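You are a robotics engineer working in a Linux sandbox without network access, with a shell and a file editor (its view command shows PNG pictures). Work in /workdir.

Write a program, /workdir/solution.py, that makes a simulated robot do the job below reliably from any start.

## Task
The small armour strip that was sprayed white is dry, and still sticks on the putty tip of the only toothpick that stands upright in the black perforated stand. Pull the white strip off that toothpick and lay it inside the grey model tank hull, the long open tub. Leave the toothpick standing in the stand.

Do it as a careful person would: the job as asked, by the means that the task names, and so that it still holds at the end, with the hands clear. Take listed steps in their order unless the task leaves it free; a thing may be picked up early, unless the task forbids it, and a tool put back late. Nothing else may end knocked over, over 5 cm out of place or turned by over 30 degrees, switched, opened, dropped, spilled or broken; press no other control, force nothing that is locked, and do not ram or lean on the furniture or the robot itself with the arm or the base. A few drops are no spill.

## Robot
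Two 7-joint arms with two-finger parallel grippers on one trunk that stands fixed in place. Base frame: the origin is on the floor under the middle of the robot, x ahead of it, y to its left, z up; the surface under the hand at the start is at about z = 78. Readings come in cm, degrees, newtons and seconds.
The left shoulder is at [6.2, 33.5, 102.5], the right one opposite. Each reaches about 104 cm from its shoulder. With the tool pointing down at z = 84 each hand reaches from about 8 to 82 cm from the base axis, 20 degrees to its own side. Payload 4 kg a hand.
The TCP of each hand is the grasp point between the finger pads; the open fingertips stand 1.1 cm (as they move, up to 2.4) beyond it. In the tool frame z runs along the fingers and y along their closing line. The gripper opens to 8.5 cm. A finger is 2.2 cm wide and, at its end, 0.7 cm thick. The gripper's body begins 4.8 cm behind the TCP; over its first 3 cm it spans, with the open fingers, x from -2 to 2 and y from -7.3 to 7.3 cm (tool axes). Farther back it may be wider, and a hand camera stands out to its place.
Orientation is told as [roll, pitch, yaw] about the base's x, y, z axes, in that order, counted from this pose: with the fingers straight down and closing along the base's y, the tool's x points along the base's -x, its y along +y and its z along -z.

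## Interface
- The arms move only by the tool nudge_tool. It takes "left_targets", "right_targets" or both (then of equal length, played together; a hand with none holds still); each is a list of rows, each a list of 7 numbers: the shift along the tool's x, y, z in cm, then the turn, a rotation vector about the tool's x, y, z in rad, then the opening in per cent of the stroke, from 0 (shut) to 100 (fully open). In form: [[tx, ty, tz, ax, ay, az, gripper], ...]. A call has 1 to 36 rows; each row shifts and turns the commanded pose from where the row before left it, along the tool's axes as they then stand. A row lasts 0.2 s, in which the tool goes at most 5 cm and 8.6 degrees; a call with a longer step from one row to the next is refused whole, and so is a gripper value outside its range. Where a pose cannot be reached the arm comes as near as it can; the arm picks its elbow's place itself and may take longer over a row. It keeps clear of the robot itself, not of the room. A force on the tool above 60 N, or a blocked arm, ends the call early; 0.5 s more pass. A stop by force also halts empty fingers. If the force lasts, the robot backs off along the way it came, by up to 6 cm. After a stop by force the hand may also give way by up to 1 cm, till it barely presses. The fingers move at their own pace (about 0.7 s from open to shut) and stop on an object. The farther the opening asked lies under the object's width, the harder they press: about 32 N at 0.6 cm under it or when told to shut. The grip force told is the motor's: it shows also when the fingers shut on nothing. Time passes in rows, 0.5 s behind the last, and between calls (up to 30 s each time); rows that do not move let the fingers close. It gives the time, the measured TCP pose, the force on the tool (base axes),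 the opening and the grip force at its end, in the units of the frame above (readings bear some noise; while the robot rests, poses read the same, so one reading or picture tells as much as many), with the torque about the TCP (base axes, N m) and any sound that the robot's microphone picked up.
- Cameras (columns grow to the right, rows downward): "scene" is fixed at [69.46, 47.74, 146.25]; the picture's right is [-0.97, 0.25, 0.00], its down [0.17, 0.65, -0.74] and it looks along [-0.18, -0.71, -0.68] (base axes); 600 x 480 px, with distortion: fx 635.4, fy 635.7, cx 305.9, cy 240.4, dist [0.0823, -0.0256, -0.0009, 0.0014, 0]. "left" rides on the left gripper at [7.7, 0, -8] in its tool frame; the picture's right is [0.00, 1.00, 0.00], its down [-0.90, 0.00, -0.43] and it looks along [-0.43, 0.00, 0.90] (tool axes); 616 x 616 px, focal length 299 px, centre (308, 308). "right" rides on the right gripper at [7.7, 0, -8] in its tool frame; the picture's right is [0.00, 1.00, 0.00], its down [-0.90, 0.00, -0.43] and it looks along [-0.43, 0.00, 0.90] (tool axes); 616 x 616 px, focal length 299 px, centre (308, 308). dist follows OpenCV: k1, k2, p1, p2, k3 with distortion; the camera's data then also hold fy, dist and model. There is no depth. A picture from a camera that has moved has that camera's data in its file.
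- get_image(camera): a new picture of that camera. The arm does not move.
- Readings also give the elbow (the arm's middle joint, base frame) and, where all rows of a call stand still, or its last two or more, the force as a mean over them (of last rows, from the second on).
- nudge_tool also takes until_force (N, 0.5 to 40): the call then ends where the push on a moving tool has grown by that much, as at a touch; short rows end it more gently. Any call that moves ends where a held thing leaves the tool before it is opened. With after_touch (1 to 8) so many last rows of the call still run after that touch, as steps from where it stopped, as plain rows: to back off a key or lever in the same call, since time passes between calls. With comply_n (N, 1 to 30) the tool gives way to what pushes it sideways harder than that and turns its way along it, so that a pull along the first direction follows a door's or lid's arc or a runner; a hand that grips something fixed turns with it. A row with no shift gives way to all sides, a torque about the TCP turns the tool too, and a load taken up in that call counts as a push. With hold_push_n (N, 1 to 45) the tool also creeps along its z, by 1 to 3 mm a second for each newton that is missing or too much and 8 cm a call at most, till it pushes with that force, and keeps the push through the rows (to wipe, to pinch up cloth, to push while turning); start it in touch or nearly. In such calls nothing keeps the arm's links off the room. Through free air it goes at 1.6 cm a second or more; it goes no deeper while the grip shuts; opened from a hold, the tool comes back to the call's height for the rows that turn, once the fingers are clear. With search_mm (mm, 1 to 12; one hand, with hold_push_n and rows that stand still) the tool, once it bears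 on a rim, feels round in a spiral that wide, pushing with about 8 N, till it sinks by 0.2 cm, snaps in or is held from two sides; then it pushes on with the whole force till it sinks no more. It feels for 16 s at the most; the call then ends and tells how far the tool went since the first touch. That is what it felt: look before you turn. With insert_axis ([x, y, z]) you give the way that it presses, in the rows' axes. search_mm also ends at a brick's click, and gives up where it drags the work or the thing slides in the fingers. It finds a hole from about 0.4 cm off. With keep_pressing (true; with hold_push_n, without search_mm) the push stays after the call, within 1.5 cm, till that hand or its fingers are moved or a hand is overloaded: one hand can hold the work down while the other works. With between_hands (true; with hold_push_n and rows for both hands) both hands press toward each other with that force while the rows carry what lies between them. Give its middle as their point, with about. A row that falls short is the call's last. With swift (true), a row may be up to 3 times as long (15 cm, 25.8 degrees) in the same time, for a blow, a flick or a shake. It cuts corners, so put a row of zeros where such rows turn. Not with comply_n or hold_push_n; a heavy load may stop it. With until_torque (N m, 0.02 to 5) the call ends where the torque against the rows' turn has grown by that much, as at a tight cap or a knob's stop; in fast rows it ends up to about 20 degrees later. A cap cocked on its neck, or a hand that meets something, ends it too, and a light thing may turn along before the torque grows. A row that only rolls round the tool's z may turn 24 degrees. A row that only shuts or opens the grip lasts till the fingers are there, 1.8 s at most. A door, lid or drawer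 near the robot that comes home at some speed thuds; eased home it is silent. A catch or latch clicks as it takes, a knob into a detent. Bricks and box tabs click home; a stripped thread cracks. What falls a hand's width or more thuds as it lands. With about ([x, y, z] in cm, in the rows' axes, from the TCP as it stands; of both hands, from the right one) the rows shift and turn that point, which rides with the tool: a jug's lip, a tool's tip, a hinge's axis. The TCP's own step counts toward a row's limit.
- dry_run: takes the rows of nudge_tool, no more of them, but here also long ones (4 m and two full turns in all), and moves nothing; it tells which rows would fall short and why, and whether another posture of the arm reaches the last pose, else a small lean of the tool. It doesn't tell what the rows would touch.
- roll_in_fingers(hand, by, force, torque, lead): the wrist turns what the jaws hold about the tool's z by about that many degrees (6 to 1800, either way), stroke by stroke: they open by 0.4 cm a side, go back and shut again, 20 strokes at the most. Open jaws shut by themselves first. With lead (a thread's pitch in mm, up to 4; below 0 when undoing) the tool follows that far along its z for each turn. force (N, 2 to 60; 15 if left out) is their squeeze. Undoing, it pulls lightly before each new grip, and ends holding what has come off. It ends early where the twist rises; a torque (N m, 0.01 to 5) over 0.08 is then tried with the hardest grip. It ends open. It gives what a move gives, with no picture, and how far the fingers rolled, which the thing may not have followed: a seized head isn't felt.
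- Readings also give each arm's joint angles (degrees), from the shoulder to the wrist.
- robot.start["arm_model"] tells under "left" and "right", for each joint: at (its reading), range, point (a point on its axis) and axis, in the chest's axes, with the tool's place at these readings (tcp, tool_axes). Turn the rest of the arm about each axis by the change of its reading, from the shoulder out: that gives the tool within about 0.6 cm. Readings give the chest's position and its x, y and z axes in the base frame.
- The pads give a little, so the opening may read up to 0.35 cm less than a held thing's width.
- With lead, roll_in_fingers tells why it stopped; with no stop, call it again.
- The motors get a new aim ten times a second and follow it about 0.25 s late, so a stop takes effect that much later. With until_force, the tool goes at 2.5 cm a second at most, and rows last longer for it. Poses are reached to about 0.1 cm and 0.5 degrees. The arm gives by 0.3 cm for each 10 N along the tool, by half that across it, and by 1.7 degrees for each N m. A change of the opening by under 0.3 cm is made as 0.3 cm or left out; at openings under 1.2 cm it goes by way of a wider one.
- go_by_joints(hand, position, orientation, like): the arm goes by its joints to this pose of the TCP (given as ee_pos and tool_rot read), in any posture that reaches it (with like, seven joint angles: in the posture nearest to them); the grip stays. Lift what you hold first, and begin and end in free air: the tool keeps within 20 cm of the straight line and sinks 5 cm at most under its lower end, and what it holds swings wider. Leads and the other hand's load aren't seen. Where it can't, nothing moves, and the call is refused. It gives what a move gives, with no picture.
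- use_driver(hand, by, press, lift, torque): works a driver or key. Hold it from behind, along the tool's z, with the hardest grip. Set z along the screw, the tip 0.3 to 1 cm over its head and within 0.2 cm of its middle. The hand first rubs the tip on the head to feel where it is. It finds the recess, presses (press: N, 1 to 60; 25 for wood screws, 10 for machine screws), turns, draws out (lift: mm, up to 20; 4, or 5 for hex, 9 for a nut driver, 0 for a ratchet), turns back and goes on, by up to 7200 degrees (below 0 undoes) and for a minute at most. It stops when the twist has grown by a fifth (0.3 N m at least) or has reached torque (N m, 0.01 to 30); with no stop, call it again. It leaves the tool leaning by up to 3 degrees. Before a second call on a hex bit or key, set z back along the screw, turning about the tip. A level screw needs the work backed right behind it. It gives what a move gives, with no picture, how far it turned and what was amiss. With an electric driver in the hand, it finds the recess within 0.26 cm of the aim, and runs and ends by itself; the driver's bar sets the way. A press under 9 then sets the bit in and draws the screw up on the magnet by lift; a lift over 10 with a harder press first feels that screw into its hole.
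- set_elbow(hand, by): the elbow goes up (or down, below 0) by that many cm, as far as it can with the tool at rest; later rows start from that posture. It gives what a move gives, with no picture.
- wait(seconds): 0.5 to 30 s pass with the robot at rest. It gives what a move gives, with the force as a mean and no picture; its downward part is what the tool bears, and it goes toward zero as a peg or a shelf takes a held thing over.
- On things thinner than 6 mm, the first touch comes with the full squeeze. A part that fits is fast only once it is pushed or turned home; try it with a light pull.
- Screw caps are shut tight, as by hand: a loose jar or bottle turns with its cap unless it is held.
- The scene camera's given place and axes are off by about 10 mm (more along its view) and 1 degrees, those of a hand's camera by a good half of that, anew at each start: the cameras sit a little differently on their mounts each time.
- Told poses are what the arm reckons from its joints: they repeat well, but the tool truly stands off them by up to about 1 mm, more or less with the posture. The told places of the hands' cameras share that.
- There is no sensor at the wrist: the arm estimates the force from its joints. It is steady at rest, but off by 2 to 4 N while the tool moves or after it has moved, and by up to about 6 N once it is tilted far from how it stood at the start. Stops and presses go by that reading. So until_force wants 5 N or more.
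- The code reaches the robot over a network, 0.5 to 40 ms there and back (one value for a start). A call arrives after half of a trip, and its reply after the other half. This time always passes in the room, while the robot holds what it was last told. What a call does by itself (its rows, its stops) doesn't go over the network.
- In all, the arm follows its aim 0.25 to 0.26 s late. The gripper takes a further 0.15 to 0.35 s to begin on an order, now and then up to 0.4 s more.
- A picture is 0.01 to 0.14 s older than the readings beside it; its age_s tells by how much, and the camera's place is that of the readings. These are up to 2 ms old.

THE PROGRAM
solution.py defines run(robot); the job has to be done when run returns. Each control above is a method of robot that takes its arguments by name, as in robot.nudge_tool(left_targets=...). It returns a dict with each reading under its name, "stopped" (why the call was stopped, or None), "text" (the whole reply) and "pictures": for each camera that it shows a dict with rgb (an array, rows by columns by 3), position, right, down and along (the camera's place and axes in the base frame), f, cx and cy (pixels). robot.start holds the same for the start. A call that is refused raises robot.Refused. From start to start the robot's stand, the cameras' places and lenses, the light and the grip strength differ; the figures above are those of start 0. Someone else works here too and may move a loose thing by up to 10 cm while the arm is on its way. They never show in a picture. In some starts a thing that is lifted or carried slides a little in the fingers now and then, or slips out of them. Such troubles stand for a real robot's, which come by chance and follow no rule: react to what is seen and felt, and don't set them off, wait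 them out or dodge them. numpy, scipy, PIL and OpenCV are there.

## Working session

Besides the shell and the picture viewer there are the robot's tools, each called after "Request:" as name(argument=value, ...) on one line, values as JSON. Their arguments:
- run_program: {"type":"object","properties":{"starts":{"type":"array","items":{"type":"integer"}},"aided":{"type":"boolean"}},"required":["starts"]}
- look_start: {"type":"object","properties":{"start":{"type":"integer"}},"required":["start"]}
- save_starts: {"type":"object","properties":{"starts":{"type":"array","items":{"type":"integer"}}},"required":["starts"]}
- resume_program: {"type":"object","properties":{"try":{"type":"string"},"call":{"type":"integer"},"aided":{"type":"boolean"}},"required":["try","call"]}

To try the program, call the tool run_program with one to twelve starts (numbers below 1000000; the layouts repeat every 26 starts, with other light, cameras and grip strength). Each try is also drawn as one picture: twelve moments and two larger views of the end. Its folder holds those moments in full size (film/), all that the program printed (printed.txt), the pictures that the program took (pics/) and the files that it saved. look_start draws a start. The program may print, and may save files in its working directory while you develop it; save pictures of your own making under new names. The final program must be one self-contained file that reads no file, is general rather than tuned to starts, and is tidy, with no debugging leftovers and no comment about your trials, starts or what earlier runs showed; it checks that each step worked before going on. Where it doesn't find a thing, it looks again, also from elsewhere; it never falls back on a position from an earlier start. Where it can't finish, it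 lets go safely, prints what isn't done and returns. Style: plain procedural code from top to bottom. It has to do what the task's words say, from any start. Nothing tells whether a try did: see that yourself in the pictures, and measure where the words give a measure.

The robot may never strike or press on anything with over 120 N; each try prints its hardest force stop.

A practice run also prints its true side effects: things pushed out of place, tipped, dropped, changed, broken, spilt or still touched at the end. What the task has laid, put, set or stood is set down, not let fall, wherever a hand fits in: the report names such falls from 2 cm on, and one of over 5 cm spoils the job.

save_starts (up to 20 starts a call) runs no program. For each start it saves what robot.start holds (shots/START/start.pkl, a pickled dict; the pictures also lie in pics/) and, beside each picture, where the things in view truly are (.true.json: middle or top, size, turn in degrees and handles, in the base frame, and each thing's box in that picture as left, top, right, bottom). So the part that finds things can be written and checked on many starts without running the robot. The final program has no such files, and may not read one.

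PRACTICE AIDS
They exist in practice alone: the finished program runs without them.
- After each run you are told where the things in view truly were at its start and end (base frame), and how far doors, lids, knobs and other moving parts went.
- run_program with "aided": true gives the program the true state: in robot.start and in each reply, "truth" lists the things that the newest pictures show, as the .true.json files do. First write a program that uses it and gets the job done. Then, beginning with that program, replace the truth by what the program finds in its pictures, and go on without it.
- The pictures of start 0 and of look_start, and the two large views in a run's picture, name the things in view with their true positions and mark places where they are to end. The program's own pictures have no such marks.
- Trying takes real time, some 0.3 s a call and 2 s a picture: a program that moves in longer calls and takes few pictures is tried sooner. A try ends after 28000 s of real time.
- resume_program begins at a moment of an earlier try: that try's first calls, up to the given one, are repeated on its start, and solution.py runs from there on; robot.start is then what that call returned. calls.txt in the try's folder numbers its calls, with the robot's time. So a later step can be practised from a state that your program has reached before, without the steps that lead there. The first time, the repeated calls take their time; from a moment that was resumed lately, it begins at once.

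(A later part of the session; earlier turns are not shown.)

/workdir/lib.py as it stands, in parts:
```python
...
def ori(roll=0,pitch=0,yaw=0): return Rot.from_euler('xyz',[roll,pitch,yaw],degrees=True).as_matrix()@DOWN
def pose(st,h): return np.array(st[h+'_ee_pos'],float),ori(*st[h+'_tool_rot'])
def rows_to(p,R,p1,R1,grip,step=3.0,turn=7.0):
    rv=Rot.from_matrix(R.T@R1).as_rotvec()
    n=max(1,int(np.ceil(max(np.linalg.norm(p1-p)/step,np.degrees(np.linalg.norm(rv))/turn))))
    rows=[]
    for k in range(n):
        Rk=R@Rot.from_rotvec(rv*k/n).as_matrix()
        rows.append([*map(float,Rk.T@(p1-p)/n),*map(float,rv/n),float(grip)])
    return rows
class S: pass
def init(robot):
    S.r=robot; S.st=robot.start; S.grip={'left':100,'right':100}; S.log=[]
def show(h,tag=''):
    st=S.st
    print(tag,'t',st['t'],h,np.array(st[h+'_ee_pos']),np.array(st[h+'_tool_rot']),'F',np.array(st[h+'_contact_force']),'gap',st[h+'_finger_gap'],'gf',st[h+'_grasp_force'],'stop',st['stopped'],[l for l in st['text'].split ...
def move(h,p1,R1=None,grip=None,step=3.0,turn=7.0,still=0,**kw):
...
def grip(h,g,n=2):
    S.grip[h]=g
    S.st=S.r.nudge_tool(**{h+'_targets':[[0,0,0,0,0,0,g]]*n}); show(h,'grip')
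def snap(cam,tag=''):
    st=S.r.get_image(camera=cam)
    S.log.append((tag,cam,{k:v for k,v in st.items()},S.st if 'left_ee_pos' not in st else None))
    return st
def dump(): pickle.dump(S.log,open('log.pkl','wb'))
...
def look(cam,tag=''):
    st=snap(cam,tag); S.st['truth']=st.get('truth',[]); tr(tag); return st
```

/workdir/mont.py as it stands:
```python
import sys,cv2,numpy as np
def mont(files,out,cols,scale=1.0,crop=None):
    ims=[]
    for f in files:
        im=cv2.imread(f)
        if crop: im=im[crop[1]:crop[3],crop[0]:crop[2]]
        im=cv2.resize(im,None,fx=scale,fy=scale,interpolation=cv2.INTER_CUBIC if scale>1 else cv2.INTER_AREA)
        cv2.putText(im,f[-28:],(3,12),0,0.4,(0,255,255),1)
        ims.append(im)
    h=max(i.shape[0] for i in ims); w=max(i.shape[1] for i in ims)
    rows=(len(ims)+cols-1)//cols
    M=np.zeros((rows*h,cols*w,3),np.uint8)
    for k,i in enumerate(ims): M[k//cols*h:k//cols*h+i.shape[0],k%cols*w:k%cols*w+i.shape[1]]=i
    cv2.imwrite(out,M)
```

View /workdir/m1.png

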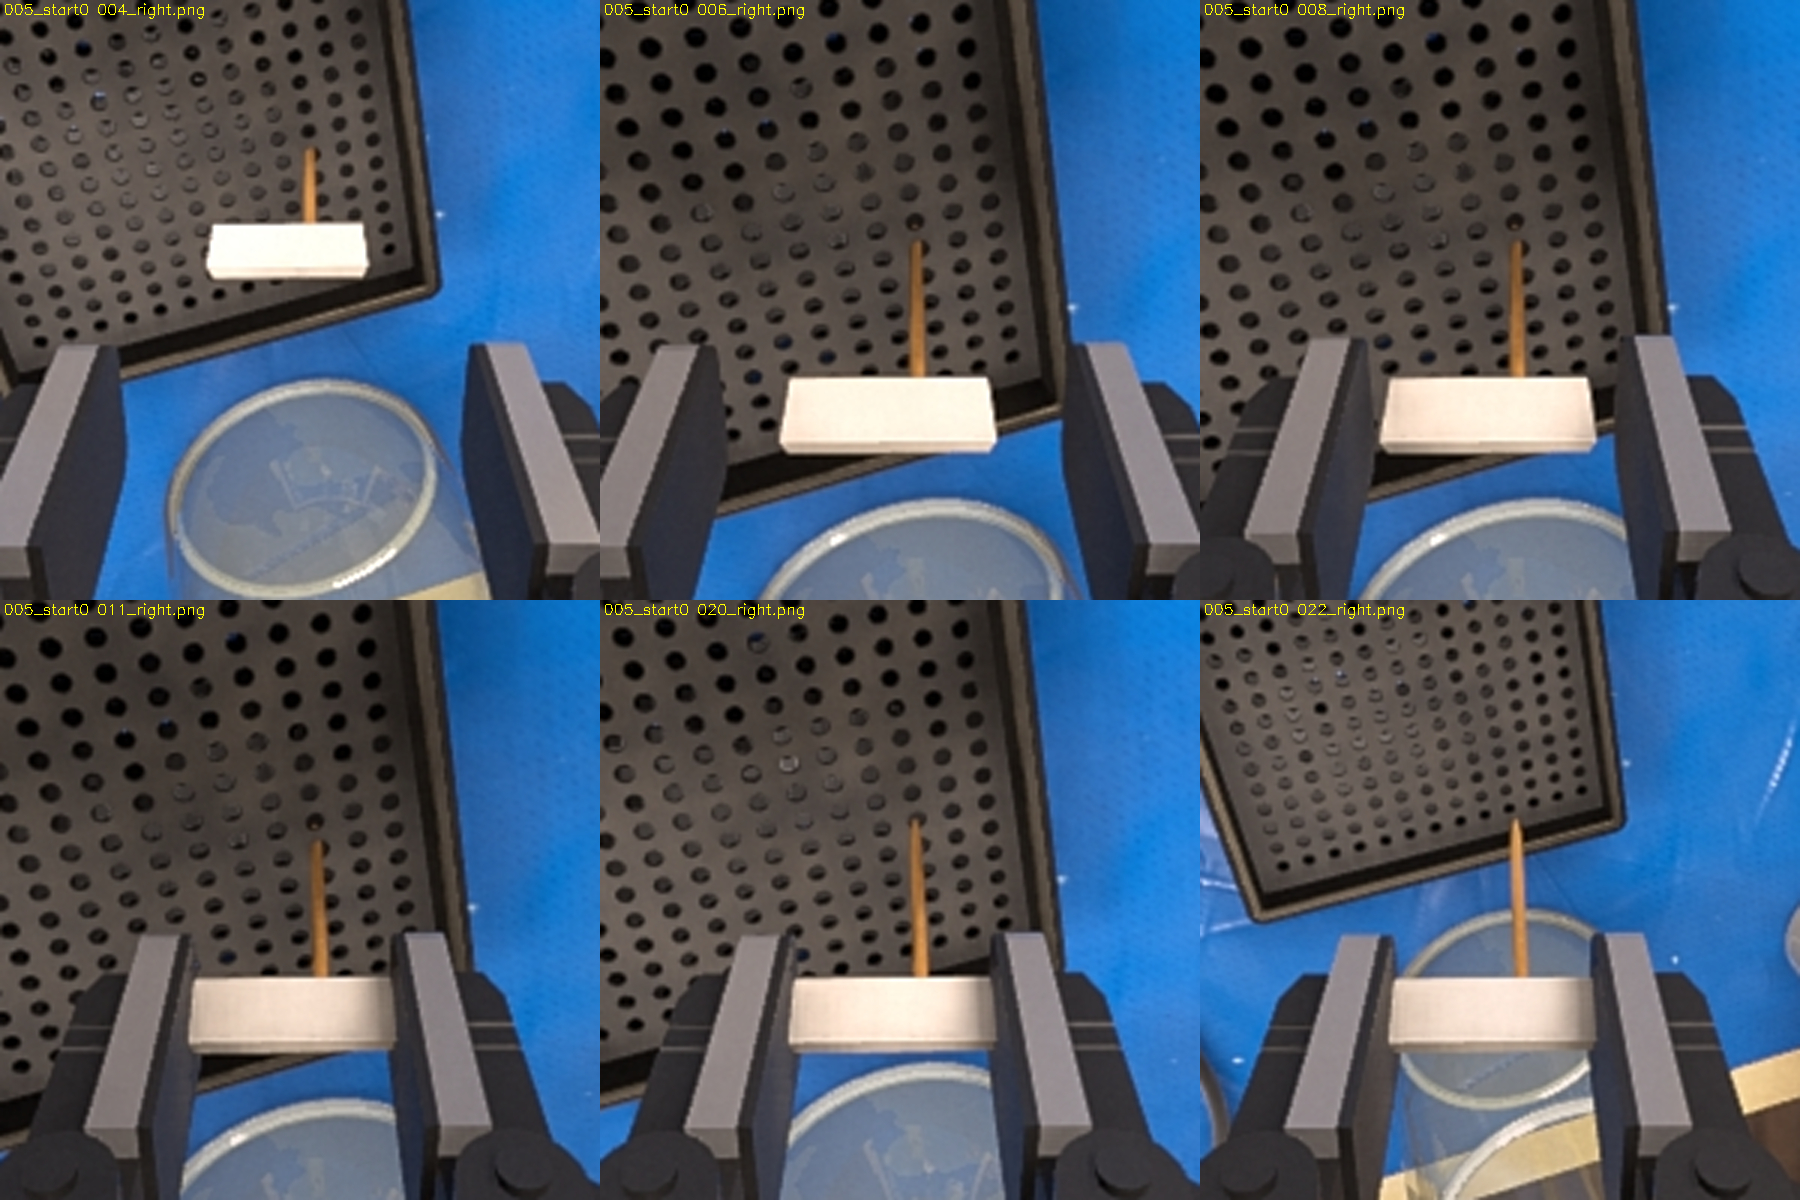

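```bash
cd /workdir; cat > e4.py <<'E'
def run(robot):
    init(robot); S.grip['right']=29
    p,R=pose(S.st,'right'); up=-R[:,2]
    piv=np.array([73.85,-21.78,84.4])
    ax=R[:,0]*-1
    for k in range(1,9):
        Q=Rot.from_rotvec(ax*np.radians(3*k)).as_matrix()
        move('right',piv+Q@(p-piv),Q@R,turn=1.5,still=1); look('right')
    p,R=pose(S.st,'right')
    move('right',p+[0,0,1],R,step=0.3); look('right')
    move('right',p+[0,0,5],R,step=1); look('right')
E
cat lib.py e4.py > solution.py
```

```text
(no output)
```

Request:
resume_program(try="005_start0", call=9, aided=true)

```text
start 0: the program ran to its end; ended at 24 s after 20 calls; force stops 0; side effects: stick was pushed out of place; strip is still touched; picture: runs/006_start0/film.png
truly, at the start (base frame, cm): toothpick with putty middle [74.5, -21.9, 81.3], turned -10.0 degrees; airbrush needle stop middle [54.5, -10.5, 93.9], turned to 0.0 degrees (shut 0.0, open 270.0); airbrush trigger middle [60.5, -4.7, 92.0], turned to -0.0 degrees (shut 0.0, open 22.0); airbrush middle [59.1, -5.5, 90.8], turned -134.0 degrees; braided air hose middle [57.3, -33.0, 79.9]; model stowage box middle [56.0, 20.0, 79.0], turned -80.0 degrees; airbrush cup lid middle [63.0, -22.5, 78.5], turned -90.0 degrees; airbrush holder middle [57.7, -8.6, 85.2], turned -90.0 degrees; toothpick with putty middle [64.9, 1.1, 78.3], turned 59.0 degrees; long side armour plate middle [55.3, 26.9, 78.2], turned -84.0 degrees; painted armour strip middle [73.4, -21.6, 84.3], turned -10.0 degrees; model tank hull middle [68.0, 12.4, 79.6], turned -90.0 degrees; mixing cup middle [64.0, 23.5, 80.0], turned -90.0 degrees; small bent armour plate middle [67.4, -0.9, 78.5], turned 59.0 degrees; spray-out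 pot middle [73.0, -33.0, 82.3], turned -90.0 degrees; perforated parts stand middle [72.0, -19.4, 79.2], turned -90.0 degrees
truly, at the end (base frame, cm): toothpick with putty middle [75.6, -22.1, 86.8], turned -10.0 degrees; painted armour strip middle [73.6, -21.5, 89.1], turned -10.0 degrees; perforated parts stand middle [73.8, -19.7, 79.2], turned -86.0 degrees; spray-out pot middle [73.0, -33.0, 82.3], turned -90.0 degrees; airbrush cup lid middle [63.0, -22.5, 78.5], turned -90.0 degrees; cleaner bottle cap middle [85.0, -33.5, 88.9], turned -82.0 degrees; cleaner bottle middle [85.0, -33.5, 83.7], turned -82.0 degrees; airbrush trigger middle [60.5, -4.7, 92.0], turned to -0.0 degrees (shut 0.0, open 22.0); airbrush middle [59.1, -5.5, 90.8], turned -134.0 degrees; airbrush needle stop middle [54.5, -10.5, 93.9], turned to 0.0 degrees (shut 0.0, open 270.0); braided air hose middle [57.3, -33.0, 79.9]; cement brush middle [90.4, -29.0, 78.5], turned 93.0 degrees; airbrush holder middle [57.7, -8.6, 85.2], turned -90.0 degrees; paint brush middle [92.4, -29.0, 78.5], turned 90.0 degrees; small bent armour plate middle [67.4, -0.9, 78.5], turned 59.0 degrees; turntable platter middle [89.2, -5.5, 79.9], turned to 0.0 degrees (shut 0.0, open 360.0)
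truly, parts that move: airbrush needle stop turns from 0 (shut) to 270 (open) degrees: 0 at the start, 0 to 0 on the way, 0 at the end; airbrush trigger turns from 0 (shut) to 22 (open) degrees: -0 at the start, -0 to -0 on the way, -0 at the end; turntable platter turns from 0 (shut) to 360 (open) degrees: 0 at the start, 0 to 0 on the way, 0 at the end
  85.81] [  17.5   -0.2 -100.1] F [0.4 1.3 0.7] gap 2.77 gf 17.5 stop None []
     toothpick [74.5, -22.0, 81.4] -10.0 13 [78.1, 84.7]
     painted a [73.5, -21.6, 84.3] -10.0 17 [83.5, 85.2]
     perforate [72.0, -19.4, 79.2] -90.0 0 [78.1, 80.3]
move t 14.7 right [ 72.91 -21.41  85.66] [  21.     0.  -100.1] F [-0.4  1.7  0.6] gap 2.77 gf 17.4 stop None []
     toothpick [74.8, -21.9, 81.3] -10.0 16 [78.1, 84.6]
     painted a [73.6, -21.6, 84.2] -10.0 21 [83.3, 85.1]
     perforate [72.4, -19.4, 79.2] -89.0 0 [78.1, 80.3]
move t 15.9 right [ 72.76 -21.43  85.59] [ 23.9   0.2 -99.7] F [-0.8  0.2  1.7] gap 2.77 gf 17.7 stop None []
     toothpick [74.8, -21.9, 81.4] -10.0 19 [78.2, 84.6]
     painted a [73.5, -21.6, 84.2] -10.0 24 [83.2, 85.1]
     perforate [72.6, -19.4, 79.2] -88.0 0 [78.1, 80.3]
move t 17.2 right [ 72.82 -21.43  85.56] [  27.     0.  -100.1] F [-0.7  2.1  0.9] gap 2.77 gf 17.2 stop None []
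     toothpick [75.1, -22.0, 81.5] -10.0 22 [78.4, 84.6]
     painted a [73.6, -21.6, 84.2] -10.0 27 [83.2, 85.2]
     perforate [73.0, -19.5, 79.2] -87.0 0 [78.1, 80.3]
move t 18.3 right [ 72.62 -21.35  85.5 ] [  29.7   -0.1 -100. ] F [-0.2  1.5  1.2] gap 2.77 gf 17.0 stop None []
     toothpick [75.2, -22.0, 81.6] -10.0 27 [78.5, 84.6]
     painted a [73.5, -21.6, 84.1] -10.0 30 [83.1, 85.2]
     perforate [73.1, -19.6, 79.2] -87.0 0 [78.1, 80.3]
move t 19.6 right [ 72.65 -21.39  85.38] [ 32.9   0.1 -99.9] F [0.5 1.6 1.9] gap 2.77 gf 18.0 stop None []
     toothpick [75.4, -22.0, 81.6] -10.0 29 [78.6, 84.6]
     painted a [73.6, -21.6, 84.1] -10.0 33 [83.0, 85.2]
     perforate [73.4, -19.6, 79.2] -86.0 0 [78.1, 80.3]
move t 20.9 right [ 72.52 -21.36  85.37] [ 35.9  -0.1 -99.9] F [-1.3  1.3  0.3] gap 2.77 gf 17.4 stop None []
     toothpick [75.4, -22.0, 81.7] -10.0 32 [78.8, 84.6]
     painted a [73.6, -21.5, 84.1] -10.0 36 [83.0, 85.3]
     perforate [73.6, -19.7, 79.2] -86.0 0 [78.1, 80.3]
move t 22.3 right [ 72.56 -21.4   86.43] [  35.9   -0.1 -100. ] F [-0.9  2.   0.5] gap 2.77 gf 17.6 stop None []
     toothpick [75.7, -22.1, 82.9] -10.0 36 [80.1, 85.7]
     painted a [73.6, -21.6, 85.2] -10.0 36 [84.0, 86.3]
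     perforate [73.8, -19.7, 79.2] -86.0 0 [78.1, 80.3]
move t 23.6 right [ 72.51 -21.34  90.34] [  35.9   -0.1 -100. ] F [-0.6  1.1  0.2] gap 2.77 gf 17.2 stop None []
     toothpick [75.6, -22.1, 86.8] -10.0 36 [84.0, 89.6]
     painted a [73.6, -21.5, 89.1] -10.0 36 [87.9, 90.2]
     perforate [73.8, -19.7, 79.2] -86.0 0 [78.1, 80.3]
```

```bash
cd /workdir; cat >> lib.py <<'E'
def unit(v): v=np.array(v,float); return v/np.linalg.norm(v)
def frame(z,x):
    z=unit(z); x=np.array(x,float); x=unit(x-z*(x@z)); return np.column_stack([x,np.cross(z,x),z])
def dry(h,p1,R1):
    p,R=pose(S.st,h)
    r=S.r.dry_run(**{h+'_targets':rows_to(p,R,np.array(p1,float),R1,S.grip[h],6,14)})
    print('dry',h,{k:v for k,v in r.items() if k not in('truth','pictures')})
E
cat > e5.py <<'E'
def run(robot):
    init(robot)
    move('right',[40,-18,95],ori(),grip=40)
    R=frame([0,-np.cos(.0),-np.sin(.0)],[0,0,1])@Rot.from_euler('y',0,degrees=True).as_matrix()
    R=frame([0,-1,0.0],[0,0,1])
    dry('left',[40,5,103],R)
    move('left',[40,8,103],ori(0,0,-90))
    move('left',[40,5,108],R); print(S.st['text'])
    snap('left')
    move('right',[40,-18,95],ori(0,0,-90)); snap('left')
    move('right',[40,-18,95],ori(0,0,-180)); snap('left')
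    move('right',[40,-8,100],ori(0,0,-90),grip=0); snap('left')
    move('right',[40,-8,100],ori(0,0,0),grip=0); snap('left')
    dump()
E
cat lib.py e5.py > solution.py
```

```text
(no output)
```

Request:
run_program(starts=[0], aided=true)

```text
start 0: the program ran to its end; ended at 19 s after 13 calls; force stops 0; side effects: none; picture: runs/007_start0/film.png
truly, at the start (base frame, cm): toothpick with putty middle [74.5, -21.9, 81.3], turned -10.0 degrees; airbrush needle stop middle [54.5, -10.5, 93.9], turned to 0.0 degrees (shut 0.0, open 270.0); airbrush trigger middle [60.5, -4.7, 92.0], turned to -0.0 degrees (shut 0.0, open 22.0); airbrush middle [59.1, -5.5, 90.8], turned -134.0 degrees; braided air hose middle [57.3, -33.0, 79.9]; model stowage box middle [56.0, 20.0, 79.0], turned -80.0 degrees; airbrush cup lid middle [63.0, -22.5, 78.5], turned -90.0 degrees; airbrush holder middle [57.7, -8.6, 85.2], turned -90.0 degrees; toothpick with putty middle [64.9, 1.1, 78.3], turned 59.0 degrees; long side armour plate middle [55.3, 26.9, 78.2], turned -84.0 degrees; painted armour strip middle [73.4, -21.6, 84.3], turned -10.0 degrees; model tank hull middle [68.0, 12.4, 79.6], turned -90.0 degrees; mixing cup middle [64.0, 23.5, 80.0], turned -90.0 degrees; small bent armour plate middle [67.4, -0.9, 78.5], turned 59.0 degrees; spray-out pot middle [73.0, -33.0, 82.3], turned -90.0 degrees; perforated parts stand middle [72.0, -19.4, 79.2], turned -90.0 degrees
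truly, at the end (base frame, cm): toothpick with putty middle [74.5, -21.9, 81.3], turned -10.0 degrees; airbrush needle stop middle [54.5, -10.5, 93.9], turned to 0.0 degrees (shut 0.0, open 270.0); airbrush trigger middle [60.5, -4.7, 92.0], turned to -0.0 degrees (shut 0.0, open 22.0); airbrush middle [59.1, -5.5, 90.8], turned -134.0 degrees; airbrush holder middle [57.7, -8.6, 85.2], turned -90.0 degrees; model stowage box middle [56.0, 20.0, 79.0], turned -80.0 degrees; toothpick with putty middle [64.9, 1.1, 78.3], turned 59.0 degrees; airbrush cup lid middle [63.0, -22.5, 78.5], turned -90.0 degrees; long side armour plate middle [55.3, 26.9, 78.2], turned -84.0 degrees; small bent armour plate middle [67.4, -0.9, 78.5], turned 59.0 degrees; braided air hose middle [57.3, -33.0, 79.9]; mixing cup middle [64.0, 23.5, 80.0], turned -90.0 degrees; model tank hull middle [68.0, 12.4, 79.6], turned -90.0 degrees; painted armour strip middle [73.4, -21.6, 84.3], turned -10.0 degrees; mixing cup middle [63.0, 29.5, 80.0], turned -90.0 degrees; perforated parts stand middle [72.0, -19.4, 79.2], turned -90.0 degrees
truly, parts that move: airbrush needle stop turns from 0 (shut) to 270 (open) degrees: 0 at the start, 0 to 0 on the way, 0 at the end; airbrush trigger turns from 0 (shut) to 22 (open) degrees: -0 at the start, -0 to -0 on the way, -0 at the end
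move t 1.8 right [ 40.02 -17.95  95.03] [-0.2  0.1  0.1] F [-0.7  1.   0.7] gap 3.44 gf 0.0 stop None []
dry left {'stopped': None, 'text': 'every row is in reach', 'every row is in reach': ''}
move t 5.0 left [ 40.09   8.11 103.13] [  0.3  -0.2 -89.9] F [0.9 1.  1.8] gap 8.51 gf 0.1 stop None []
move t 6.0 left [ 39.91   7.8  103.33] [  10.5    0.6 -100.4] F [0.3 0.5 1.7] gap 8.51 gf 0.0 stop None []
t: 6.0
left_ee_pos: [39.91, 7.8, 103.33]
left_tool_rot: [10.5, 0.6, -100.4]
left_contact_force: [0.3, 0.5, 1.7]
left_torque: [-0.05, 0.4, -0.13]
left_finger_gap: 8.51
left_grasp_force: 0.0
left_joint angles: [-0.4, 66.4, -121.6, 96.9, 71.4, 117.3, 175.4]
left_elbow: [44.31, 34.8, 119.8]
left hand out of reach, approached as far as the arm can: row 3 (row 3: joint 6, 7 at its end (1 is at the shoulder); short by 0.3 cm and 6.0 degrees)
right_ee_pos: [40.03, -17.98, 95.0]
right_tool_rot: [-0.1, 0.2, 0.1]
right_contact_force: [-1.0, 1.5, 1.3]
right_torque: [0.06, -0.29, -0.02]
right_finger_gap: 3.44
right_grasp_force: 0.0
right_joint angles: [-21.6, 28.4, -64.4, 106.5, 28.6, 63.6, 126.5]
right_elbow: [23.8, -40.99, 139.79]
left joints allow a turn about the tool's z of: [0.0, -360.0]
chest position: [0.0, -0.0, 102.48]
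chest axes: [[1.0, 0.0, 0.0], [0.0, 1.0, 0.0], [0.0, 0.0, 1.0]]
move t 9.2 right [ 40.01 -17.98  95.06] [  0.1   0.1 -90.1] F [0.9 0.4 1.4] gap 3.44 gf 0.0 stop None []
move t 12.3 right [ 40.05 -17.96  95.  ] [  0.    0.3 179.9] F [-0.8 -0.2  0.6] gap 3.44 gf 0.1 stop None []
move t 15.6 right [40.   -8.   99.97] [ -0.1  -0.1 -89.9] F [-0.5 -0.6  2.3] gap 0.0 gf 22.6 stop None []
move t 18.7 right [40.01 -7.98 99.97] [0.  0.  0.2] F [2.1 1.5 0.7] gap 0.0 gf 22.8 stop None []
```

```bash
cd /workdir; cat > e5.py <<'E'
def run(robot):
    init(robot)
    move('right',[64,-22,104],ori(),grip=40)
    move('left',[50,12,108],ori(0,0,0))
    move('left',[62,8,108],ori(0,0,-90))
    move('left',[62,8,108],ori(0,0,-180))
    move('left',[62,8,108],ori(0,0,-270))
    R=frame([0,-np.cos(.45),-np.sin(.45)],[0,0,1])
    dry('left',[64,0,104],R)
    move('left',[64,0,104],R); print(S.st['text'])
    snap('left')
    move('right',[64,-22,104],ori(0,0,-90)); snap('left'); snap('right')
    move('right',[64,-14,106],ori(0,0,-90),grip=0); snap('left')
    move('right',[64,-14,106],ori(0,0,0),grip=0); snap('left'); snap('scene')
    dump()
E
cat lib.py e5.py > solution.py
```

```text
(no output)
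```

Request:
run_program(starts=[0])

```text
start 0: the program ran to its end; ended at 22 s after 16 calls; force stops 0; side effects: none; picture: runs/008_start0/film.png
truly, at the start (base frame, cm): toothpick with putty middle [74.5, -21.9, 81.3], turned -10.0 degrees; airbrush needle stop middle [54.5, -10.5, 93.9], turned to 0.0 degrees (shut 0.0, open 270.0); airbrush trigger middle [60.5, -4.7, 92.0], turned to -0.0 degrees (shut 0.0, open 22.0); airbrush middle [59.1, -5.5, 90.8], turned -134.0 degrees; braided air hose middle [57.3, -33.0, 79.9]; model stowage box middle [56.0, 20.0, 79.0], turned -80.0 degrees; airbrush cup lid middle [63.0, -22.5, 78.5], turned -90.0 degrees; airbrush holder middle [57.7, -8.6, 85.2], turned -90.0 degrees; toothpick with putty middle [64.9, 1.1, 78.3], turned 59.0 degrees; long side armour plate middle [55.3, 26.9, 78.2], turned -84.0 degrees; painted armour strip middle [73.4, -21.6, 84.3], turned -10.0 degrees; model tank hull middle [68.0, 12.4, 79.6], turned -90.0 degrees; mixing cup middle [64.0, 23.5, 80.0], turned -90.0 degrees; small bent armour plate middle [67.4, -0.9, 78.5], turned 59.0 degrees; spray-out pot middle [73.0, -33.0, 82.3], turned -90.0 degrees; perforated parts stand middle [72.0, -19.4, 79.2], turned -90.0 degrees
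truly, at the end (base frame, cm): toothpick with putty middle [74.5, -21.9, 81.3], turned -10.0 degrees; airbrush trigger middle [60.5, -4.7, 92.0], turned to -0.0 degrees (shut 0.0, open 22.0); airbrush middle [59.1, -5.5, 90.8], turned -134.0 degrees; airbrush needle stop middle [54.5, -10.5, 93.9], turned to 0.0 degrees (shut 0.0, open 270.0); painted armour strip middle [73.4, -21.6, 84.3], turned -10.0 degrees; toothpick with putty middle [64.9, 1.1, 78.3], turned 59.0 degrees; small bent armour plate middle [67.4, -0.9, 78.5], turned 59.0 degrees; airbrush holder middle [57.7, -8.6, 85.2], turned -90.0 degrees; perforated parts stand middle [72.0, -19.4, 79.2], turned -90.0 degrees; model tank hull middle [68.0, 12.4, 79.6], turned -90.0 degrees; airbrush cup lid middle [63.0, -22.5, 78.5], turned -90.0 degrees; spray-out pot middle [73.0, -33.0, 82.3], turned -90.0 degrees; braided air hose middle [57.3, -33.0, 79.9]; model stowage box middle [56.0, 20.0, 79.0], turned -80.0 degrees; cleaner bottle cap middle [85.0, -33.5, 88.9], turned -82.0 degrees; paint jar cap middle [72.0, 24.5, 82.6], turned -98.0 degrees
truly, parts that move: airbrush needle stop turns from 0 (shut) to 270 (open) degrees: 0 at the start, 0 to 0 on the way, 0 at the end; airbrush trigger turns from 0 (shut) to 22 (open) degrees: -0 at the start, -0 to -0 on the way, -0 at the end; turntable platter turns from 0 (shut) to 360 (open) degrees: 0 at the start, 0 to 0 on the way, 0 at the end
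move t 1.8 right [ 63.95 -21.89 103.93] [0.1 0.4 0.2] F [-1.1  1.9  0.3] gap 3.44 gf 0.0 stop None []
move t 2.9 left [ 50.04  12.07 107.95] [ 0.   0.1 -0.1] F [0.2 0.3 0.2] gap 8.51 gf 0.1 stop None []
move t 5.8 left [ 56.94   9.63 107.99] [  0.2  -0.1 -52.8] F [0.3 1.3 2.6] gap 8.51 gf 0.0 stop None []
move t 6.5 left [ 56.94   9.61 107.97] [  0.3  -0.1 -53.3] F [0.  1.2 2. ] gap 8.51 gf 0.1 stop None []
move t 11.2 left [ 61.97   8.02 107.89] [ 0.3  0.2 90. ] F [0.2 0.5 0.8] gap 8.51 gf 0.0 stop None []
dry left {'stopped': None, 'text': 'every row is in reach', 'every row is in reach': ''}
move t 13.9 left [ 63.95  -0.   104.06] [-0.5 64.2 89.5] F [ 0.9 -2.5 -0.6] gap 8.51 gf 0.1 stop None []
t: 13.9
left_ee_pos: [63.95, -0.0, 104.06]
left_tool_rot: [-0.5, 64.2, 89.5]
left_contact_force: [0.9, -2.5, -0.6]
left_torque: [0.35, 0.14, -0.19]
left_finger_gap: 8.51
left_grasp_force: 0.1
left_joint angles: [-23.9, 77.2, -94.1, 69.7, 29.9, 53.9, 56.9]
left_elbow: [42.91, 50.7, 112.41]
right_ee_pos: [63.97, -21.95, 103.98]
right_tool_rot: [0.1, 0.1, 0.1]
right_contact_force: [0.3, 1.2, 1.4]
right_torque: [-0.13, 0.07, -0.03]
right_finger_gap: 3.44
right_grasp_force: 0.1
right_joint angles: [-7.2, 49.3, -54.9, 46.3, 38.6, 97.8, 150.7]
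right_elbow: [37.19, -37.78, 130.27]
left joints allow a turn about the tool's z of: [140.0, -280.0]
chest position: [0.0, -0.0, 102.48]
chest axes: [[1.0, 0.0, 0.0], [0.0, 1.0, 0.0], [0.0, 0.0, 1.0]]
move t 17.0 right [ 64.   -21.92 104.  ] [  0.4  -0.2 -90.2] F [-1.   2.3  0.9] gap 3.44 gf 0.1 stop None []
move t 18.6 right [ 63.98 -14.01 106.  ] [ -0.1  -0.1 -90.1] F [0.4 0.6 2. ] gap 0.0 gf 22.9 stop None []
move t 21.7 right [ 63.98 -14.1  106.06] [0.2 0.2 0.1] F [-0.1  1.8  1.3] gap 0.0 gf 23.0 stop None []
```

```bash
cd /workdir; ls runs/008_start0/pics/*.png; python3 -c "
from mont import *
import glob
f=sorted(glob.glob('runs/008_start0/pics/*.png'))[3:]
mont(f,'m1.png',3,1)
"
```

```text
runs/008_start0/pics/000_left.png
runs/008_start0/pics/000_right.png
runs/008_start0/pics/000_scene.png
runs/008_start0/pics/010_left.png
runs/008_start0/pics/013_left.png
runs/008_start0/pics/014_right.png
runs/008_start0/pics/016_left.png
runs/008_start0/pics/018_left.png
runs/008_start0/pics/019_scene.png
```

View /workdir/m1.png

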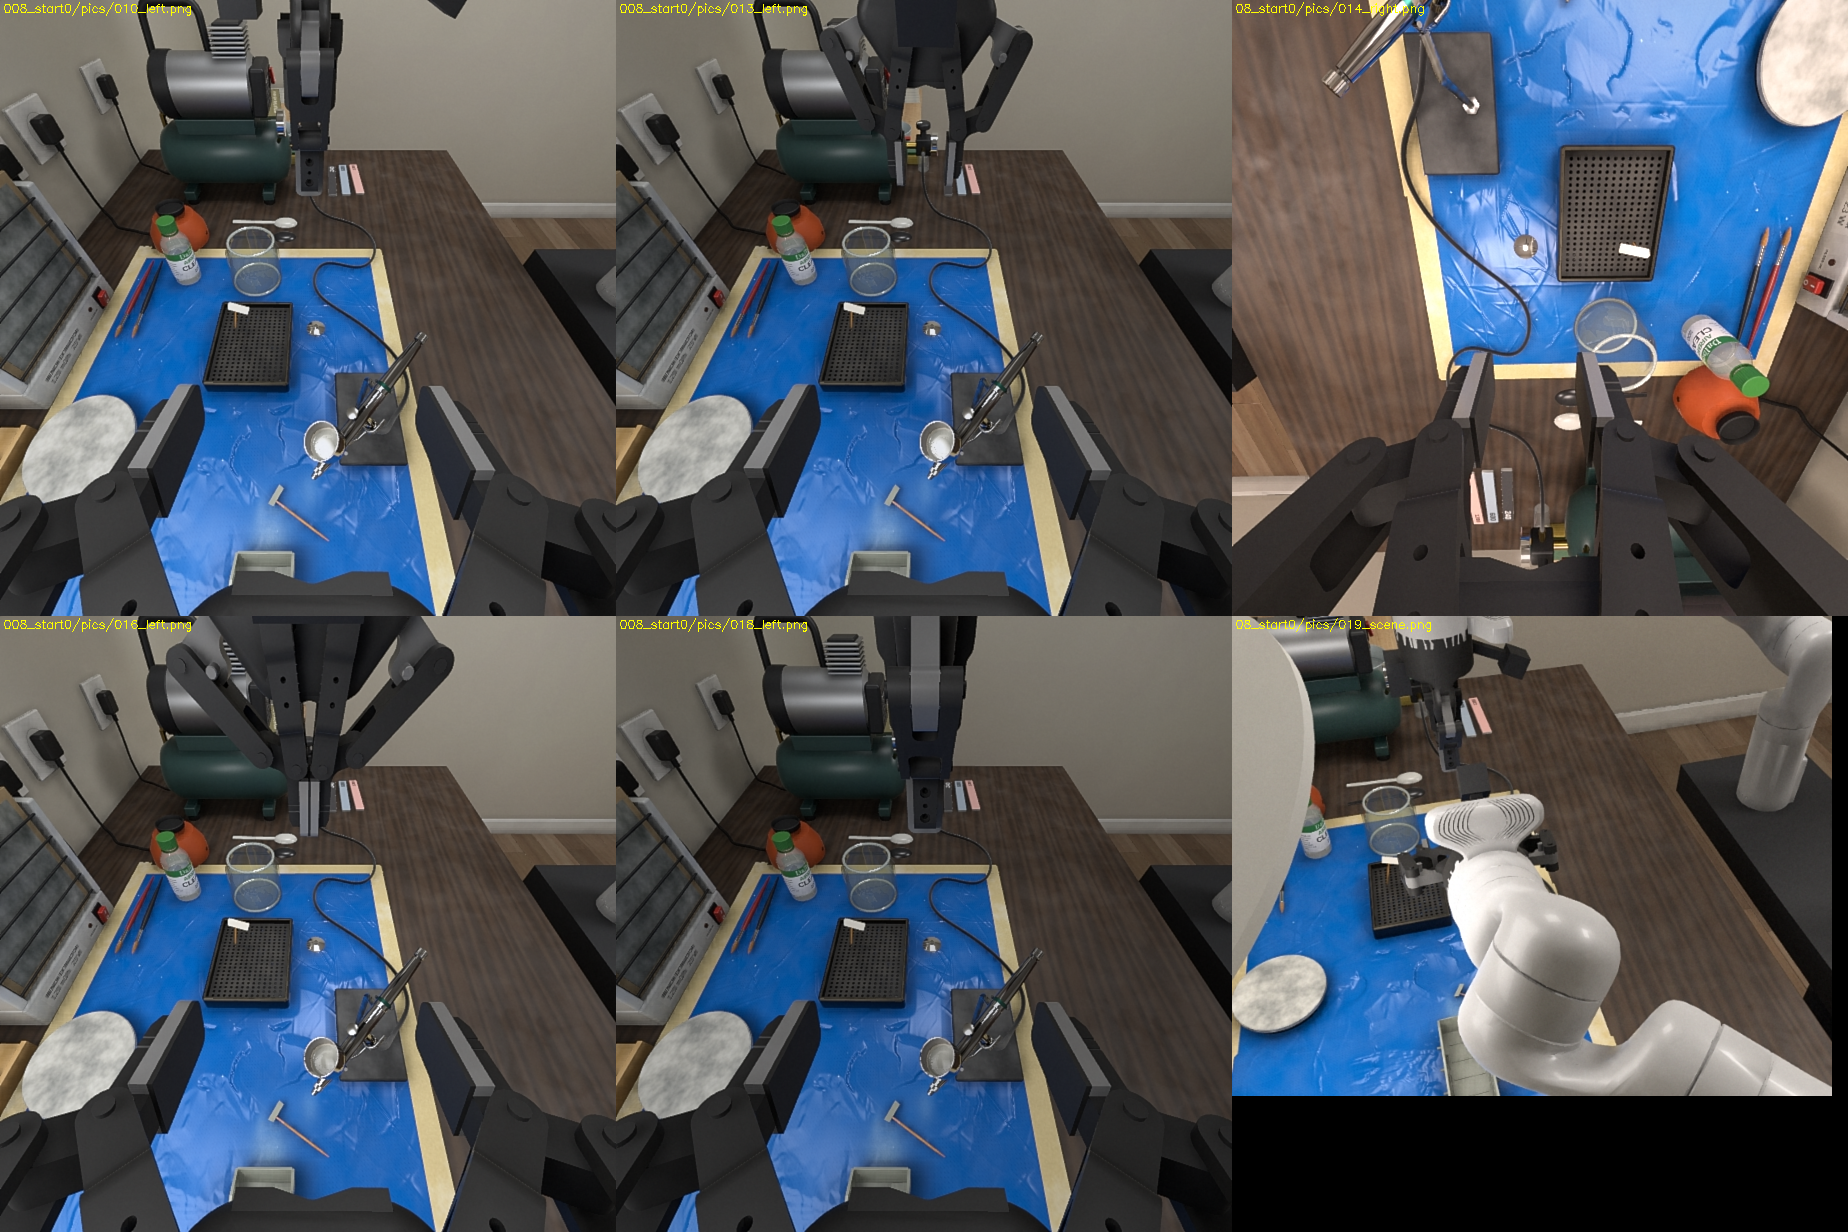

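```bash
cd /workdir; python3 - <<'E'
s=open('lib.py').read()
s=s.replace("or 'left the' in l]","or 'left the' in l or 'reach' in l or 'short' in l]")
open('lib.py','w').write(s)
E
cat > e6.py <<'E'
def run(robot):
    init(robot)
    c=np.array([73.45,-21.6,84.3]); k=np.array([74.5,-21.9,81.3])
    F=Rot.from_euler('xyz',[0,-12,-10],degrees=True).as_matrix(); e1,e2,e3=F.T
    t=np.radians(35); a=np.radians(28)
    RR=frame(e2*np.sin(t)-e3*np.cos(t),e3); RL=frame(-e2*np.cos(a)-e3*np.sin(a),e3)
    move('right',[68,-24,102],ori(0,0,-60),grip=55)
    move('left',[66,10,106],ori(0,0,80))
    pr=c-RR[:,2]*1.7
    move('right',pr-RR[:,2]*4+[0,0,6],RR); look('right')
    move('right',pr-RR[:,2]*4,RR); look('right')
    g=k+e3*0.5
    pl=g-RL[:,2]*1.7
    move('left',pl-RL[:,2]*12+[0,0,10],RL,grip=22); look('left'); print(S.st['text'])
    move('right',pr,RR,step=1,still=2); look('right')
    grip('right',29,4); look('right')
    move('left',pl-RL[:,2]*8,RL); look('left')
    dry('left',pl,RL)
    move('left',pl-RL[:,2]*3,RL,step=1); look('left'); look('right')
    move('left',pl,RL,step=0.5,still=2); look('left'); look('right')
    grip('left',0,4); look('left'); look('right'); look('scene')
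    for i in range(5):
        p,_=pose(S.st,'right')
        move('right',p+e3*0.3,RR,step=0.15,still=2); look('left'); show('left')
    move('right',pr+e3*4,RR,step=1); look('left'); look('right')
    grip('left',22,3); look('left')
    move('left',pl-RL[:,2]*6,RL,step=1); look('left')
    dump()
E
cat lib.py e6.py > solution.py
```

```text
(no output)
```

Request:
run_program(starts=[0], aided=true)

```text
start 0: the program ran to its end; ended at 36 s after 42 calls; force stops 0; side effects: stick was pushed out of place; strip is still touched; picture: runs/009_start0/film.png
truly, at the start (base frame, cm): toothpick with putty middle [74.5, -21.9, 81.3], turned -10.0 degrees; airbrush needle stop middle [54.5, -10.5, 93.9], turned to 0.0 degrees (shut 0.0, open 270.0); airbrush trigger middle [60.5, -4.7, 92.0], turned to -0.0 degrees (shut 0.0, open 22.0); airbrush middle [59.1, -5.5, 90.8], turned -134.0 degrees; braided air hose middle [57.3, -33.0, 79.9]; model stowage box middle [56.0, 20.0, 79.0], turned -80.0 degrees; airbrush cup lid middle [63.0, -22.5, 78.5], turned -90.0 degrees; airbrush holder middle [57.7, -8.6, 85.2], turned -90.0 degrees; toothpick with putty middle [64.9, 1.1, 78.3], turned 59.0 degrees; long side armour plate middle [55.3, 26.9, 78.2], turned -84.0 degrees; painted armour strip middle [73.4, -21.6, 84.3], turned -10.0 degrees; model tank hull middle [68.0, 12.4, 79.6], turned -90.0 degrees; mixing cup middle [64.0, 23.5, 80.0], turned -90.0 degrees; small bent armour plate middle [67.4, -0.9, 78.5], turned 59.0 degrees; spray-out pot middle [73.0, -33.0, 82.3], turned -90.0 degrees; perforated parts stand middle [72.0, -19.4, 79.2], turned -90.0 degrees
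truly, at the end (base frame, cm): toothpick with putty middle [73.7, -21.7, 85.2], turned -10.0 degrees; painted armour strip middle [72.8, -21.3, 88.2], turned -10.0 degrees; perforated parts stand middle [72.0, -19.4, 79.2], turned -90.0 degrees; spray-out pot middle [73.0, -33.0, 82.3], turned -90.0 degrees; airbrush cup lid middle [63.0, -22.5, 78.5], turned -90.0 degrees; cleaner bottle cap middle [85.0, -33.5, 88.9], turned -82.0 degrees; small bent armour plate middle [67.4, -0.9, 78.5], turned 59.0 degrees; turntable platter middle [89.2, -5.5, 79.9], turned to 0.0 degrees (shut 0.0, open 360.0); cleaner bottle middle [85.0, -33.5, 83.7], turned -82.0 degrees; painting turntable middle [89.2, -5.5, 78.7], turned -90.0 degrees; airbrush middle [59.1, -5.5, 90.8], turned -134.0 degrees; airbrush trigger middle [60.5, -4.7, 92.0], turned to -0.0 degrees (shut 0.0, open 22.0); airbrush holder middle [57.7, -8.6, 85.2], turned -90.0 degrees; toothpick with putty middle [64.9, 1.1, 78.3], turned 59.0 degrees; braided air hose middle [57.3, -33.0, 79.9]; cement brush middle [90.4, -29.0, 78.5], turned 93.0 degrees
truly, parts that move: airbrush needle stop turns from 0 (shut) to 270 (open) degrees: 0 at the start, 0 to 0 on the way, 0 at the end; airbrush trigger turns from 0 (shut) to 22 (open) degrees: -0 at the start, -0 to -0 on the way, -0 at the end; extractor switch turns from -12 (shut) to 12 (open) degrees: -12 at the start, -12 to -12 on the way, -12 at the end; turntable platter turns from 0 (shut) to 360 (open) degrees: 0 at the start, 0 to 0 on the way, 0 at the end
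] [ 14.6  34.  -92. ] F [-0.5  0.3 -0.1] gap 2.77 gf 17.0 stop None []
     toothpick [74.4, -21.8, 81.9] -10.0 11 [78.6, 85.1]
     painted a [73.5, -21.5, 84.8] -10.0 11 [84.2, 85.5]
     perforate [72.0, -19.4, 79.2] -90.0 0 [78.1, 80.3]
 t 26.9 left [ 74.43 -17.51  84.45] [-24.   58.5  60. ] F [ 2.2 -3.1  0.2] gap 0.0 gf 25.8 stop None []
move t 28.4 right [ 72.85 -22.5   86.51] [ 14.7  34.5 -91.5] F [ 0.1  0.1 -1.2] gap 2.77 gf 17.6 stop None []
     toothpick [74.4, -21.8, 82.2] -10.0 11 [78.9, 85.5]
     painted a [73.5, -21.5, 85.2] -10.0 11 [84.5, 85.9]
     perforate [72.0, -19.4, 79.2] -90.0 0 [78.1, 80.3]
 t 28.4 left [ 74.43 -17.51  84.45] [-24.   58.5  60. ] F [ 2.1 -3.2  0.1] gap 0.0 gf 25.8 stop None []
move t 29.9 right [ 72.83 -22.48  86.77] [ 14.5  34.  -91.6] F [ 0.5  1.2 -1.5] gap 2.77 gf 17.0 stop None []
     toothpick [74.4, -21.8, 82.4] -10.0 11 [79.2, 85.7]
     painted a [73.4, -21.4, 85.4] -10.0 11 [84.8, 86.1]
     perforate [72.0, -19.4, 79.2] -90.0 0 [78.1, 80.3]
 t 29.9 left [ 74.43 -17.51  84.45] [-24.   58.5  60. ] F [ 2.  -3.3  0.3] gap 0.0 gf 25.7 stop None []
move t 31.5 right [ 72.73 -22.46  87.16] [ 14.5  34.  -92.1] F [-1.3  1.6  0.1] gap 2.77 gf 17.4 stop None []
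     toothpick [74.3, -21.8, 82.8] -10.0 11 [79.5, 86.1]
     painted a [73.3, -21.4, 85.8] -10.0 11 [85.1, 86.5]
     perforate [72.0, -19.4, 79.2] -90.0 0 [78.1, 80.3]
 t 31.5 left [ 74.43 -17.51  84.45] [-24.   58.5  60. ] F [ 2.  -3.1  0.3] gap 0.0 gf 26.4 stop None []
move t 32.6 right [ 72.15 -22.37  89.57] [ 14.5  34.  -91.6] F [1.  1.4 0.9] gap 2.77 gf 17.2 stop None []
     toothpick [73.7, -21.7, 85.2] -10.0 11 [82.0, 88.5]
     painted a [72.8, -21.3, 88.2] -10.0 11 [87.6, 88.9]
     perforate [72.0, -19.4, 79.2] -90.0 0 [78.1, 80.3]
     toothpick [73.7, -21.7, 85.2] -10.0 11 [82.0, 88.5]
     painted a [72.8, -21.3, 88.2] -10.0 11 [87.6, 88.9]
     perforate [72.0, -19.4, 79.2] -90.0 0 [78.1, 80.3]
grip t 34.1 left [ 74.43 -17.51  84.44] [-24.   58.5  60. ] F [ 2.1 -3.1  0.2] gap 1.89 gf 0.1 stop None []
     toothpick [73.7, -21.7, 85.2] -10.0 11 [81.9, 88.5]
     painted a [72.8, -21.3, 88.2] -10.0 11 [87.5, 88.9]
     perforate [72.0, -19.4, 79.2] -90.0 0 [78.1, 80.3]
move t 36.0 left [ 74.85 -14.97  85.33] [-24.5  59.4  58.7] F [ 1.2 -4.8 -1.2] gap 1.89 gf 0.0 stop None []
     toothpick [73.7, -21.7, 85.2] -10.0 11 [81.9, 88.5]
     painted a [72.8, -21.3, 88.2] -10.0 11 [87.5, 88.9]
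     perforate [72.0, -19.4, 79.2] -90.0 0 [78.1, 80.3]
```

```bash
cd /workdir; grep -v '^     ' runs/009_start0/printed.txt | head -48 | grep -v '^chest\|torque\|force:' | cut -c1-420; head -24 runs/009_start0/calls.txt | tr '\n' ';'; python3 -c "
from mont import *
import glob
f=sorted(glob.glob('runs/009_start0/pics/*.png'))[3:]
print(f)
mont(f[2:3]+f[4:6]+f[8:10]+f[12:13],'m1.png',3,1)
"
```

```text
move t 2.6 right [ 68.08 -24.05 102.02] [  0.   -0.1 -60.1] F [1.8 1.1 2.7] gap 4.74 gf 0.0 stop None []
move t 5.5 left [ 66.03  10.   105.98] [ 0.1  0.2 80.1] F [-0.5  1.6  1.9] gap 8.51 gf 0.1 stop None []
move t 7.6 right [ 71.92 -24.58  94.94] [ 14.5  34.1 -91.7] F [0.4 1.6 0.2] gap 4.74 gf 0.0 stop None []
move t 8.7 right [ 71.92 -24.64  88.77] [ 14.6  34.1 -91.6] F [2.3 1.6 0.8] gap 4.74 gf 0.0 stop None []
move t 10.4 left [ 69.66  -0.24 105.31] [-8.9 28.1 73.2] F [-2.  -1.2  0.9] gap 1.85 gf 0.0 stop stopped in row 6 (left hand): the arm was blocked (forearm on something outside); the commanded pose is now the measured one []
t: 10.4
left_ee_pos: [69.66, -0.24, 105.31]
left_tool_rot: [-8.9, 28.1, 73.2]
left_finger_gap: 1.85
left_joint angles: [13.6, 57.0, -13.3, 21.3, -16.0, 91.1, 82.8]
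left_elbow: [40.41, 25.3, 125.5]
right_ee_pos: [71.88, -24.6, 88.85]
right_tool_rot: [14.6, 34.0, -91.5]
right_finger_gap: 4.74
right_joint angles: [-31.1, 59.1, -50.7, 72.1, 11.0, 45.6, 82.3]
right_elbow: [36.29, -52.2, 124.5]
left joints allow a turn about the tool's z of: [90.0, -260.0]
the left forearm leant on something, up to 51 N
hardest press of base, trunk or arm so far: 43 N
stops so far: 1
stopped in row 6 (left hand): the arm was blocked (forearm on something outside); the commanded pose is now the measured one
move t 12.1 right [ 73.03 -22.61  85.64] [ 14.6  34.  -91.6] F [-0.5  0.8 -1.1] gap 4.74 gf 0.1 stop None []
grip t 14.0 right [ 73.01 -22.5   85.68] [ 14.6  34.  -91.5] F [-0.3  0.5 -0.6] gap 2.77 gf 17.4 stop None []
move t 15.0 left [ 69.97  -2.3  104.81] [-11.5  31.3  70.9] F [ 1.8 -2.   0.6] gap 1.85 gf 0.0 stop stopped in row 3 (left hand): the arm was blocked; the commanded pose is now the measured one []
dry left {'stopped': None, 'text': 'left hand would fall short: row 5 (row 5: joint 4 at its end (1 is at the shoulder); short by 3.8 cm and 4.0 degrees; no clear posture reaches the last pose from here; it does with the tool turned by [-4.0, -6.0, 13.0] degrees about the base axes)', 'left hand would fall short': 'row 5 (row 5: joint 4 at its end (1 is at the shoulder); short by 3.8 cm and 4.0 degrees; no clear post
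move t 20.7 left [ 74.62 -16.4   85.19] [-23.3  58.2  60.3] F [ 1.8 -1.8  0.3] gap 1.85 gf 0.1 stop None ['left hand out of reach, approached as far as the arm can: row 26 (row 26: joint 4 at its end (1 is at the shoulder); short by 0.7 cm and 1.0 degrees)']
move t 22.1 left [ 74.43 -17.5   84.45] [-24.   58.5  60. ] F [ 2.1 -3.3  0.3] gap 1.85 gf 0.1 stop None ['left hand out of reach, approached as far as the arm can: row 4 (row 4: joint 4 at its end (1 is at the shoulder); short by 0.6 cm and 1.0 degrees)']
grip t 23.8 left [ 74.43 -17.51  84.45] [-24.   58.5  60. ] F [ 2.2 -3.2  0.3] gap 0.0 gf 25.8 stop None []
move t 25.4 right [ 73.01 -22.55  85.88] [ 14.6  34.  -91.5] F [-0.5  1.  -0.5] gap 2.77 gf 17.6 stop None []
 t 25.4 left [ 74.43 -17.51  84.45] [-24.   58.5  60. ] F [ 2.2 -3.2  0.3] gap 0.0 gf 26.1 stop None []
move t 26.9 right [ 72.89 -22.5   86.17] [ 14.6  34.  -92. ] F [-0.5  0.3 -0.1] gap 2.77 gf 17.0 stop None []
 t 26.9 left [ 74.43 -17.51  84.45] [-24.   58.5  60. ] F [ 2.2 -3.1  0.2] gap 0.0 gf 25.8 stop None []
move t 28.4 right [ 72.85 -22.5   86.51] [ 14.7  34.5 -91.5] F [ 0.1  0.1 -1.2] gap 2.77 gf 17.6 stop None []
 t 28.4 left [ 74.43 -17.51  84.45] [-24.   58.5  60. ] F [ 2.1 -3.2  0.1] gap 0.0 gf 25.8 stop None []
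move t 29.9 right [ 72.83 -22.48  86.77] [ 14.5  34.  -91.6] F [ 0.5  1.2 -1.5] gap 2.77 gf 17.0 stop None []
 t 29.9 left [ 74.43 -17.51  84.45] [-24.   58.5  60. ] F [ 2.  -3.3  0.3] gap 0.0 gf 25.7 stop None []
move t 31.5 right [ 72.73 -22.46  87.16] [ 14.5  34.  -92.1] F [-1.3  1.6  0.1] gap 2.77 gf 17.4 stop None []
 t 31.5 left [ 74.43 -17.51  84.45] [-24.   58.5  60. ] F [ 2.  -3.1  0.3] gap 0.0 gf 26.4 stop None []
move t 32.6 right [ 72.15 -22.37  89.57] [ 14.5  34.  -91.6] F [1.  1.4 0.9] gap 2.77 gf 17.2 stop None []
grip t 34.1 left [ 74.43 -17.51  84.44] [-24.   58.5  60. ] F [ 2.1 -3.1  0.2] gap 1.89 gf 0.1 stop None []
1 2.6 s nudge_tool;2 5.5 s nudge_tool;3 7.6 s nudge_tool;4 7.6 s get_image;5 8.7 s nudge_tool;6 8.7 s get_image;7 10.4 s nudge_tool;8 10.4 s get_image;9 12.1 s nudge_tool;10 12.1 s get_image;11 14.0 s nudge_tool;12 14.0 s get_image;13 15.0 s nudge_tool;14 15.0 s get_image;15 15.0 s dry_run;16 20.7 s nudge_tool;17 20.7 s get_image;18 20.7 s get_image;19 22.1 s nudge_tool;20 22.1 s get_image;21 22.1 s get_image;22 23.8 s nudge_tool;23 23.8 s get_image;24 23.8 s get_image;['runs/009_start0/pics/005_right.png', 'runs/009_start0/pics/007_right.png', 'runs/009_start0/pics/009_left.png', 'runs/009_start0/pics/012_right.png', 'runs/009_start0/pics/014_right.png', 'runs/009_start0/pics/016_left.png', 'runs/009_start0/pics/020_left.png', 'runs/009_start0/pics/021_right.png', 'runs/009_start0/pics/023_left.png', 'runs/009_start0/pics/024_right.png', 'runs/009_start0/pics/026_left.png', 'runs/009_start0/pics/027_right.png', 'runs/009_start0/pics/028_scene.png', 'runs/009_start0/pics/030_left.png', 'runs/009_start0/pics/032_left.png', 'runs/009_start0/pics/034_left.png', 'runs/009_start0/pics/037_left.png', 'runs/009_start0/pics/039_left.png', 'runs/009_start0/pics/041_left.png',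 'runs/009_start0/pics/042_right.png', 'runs/009_start0/pics/044_left.png', 'runs/009_start0/pics/047_left.png']
```

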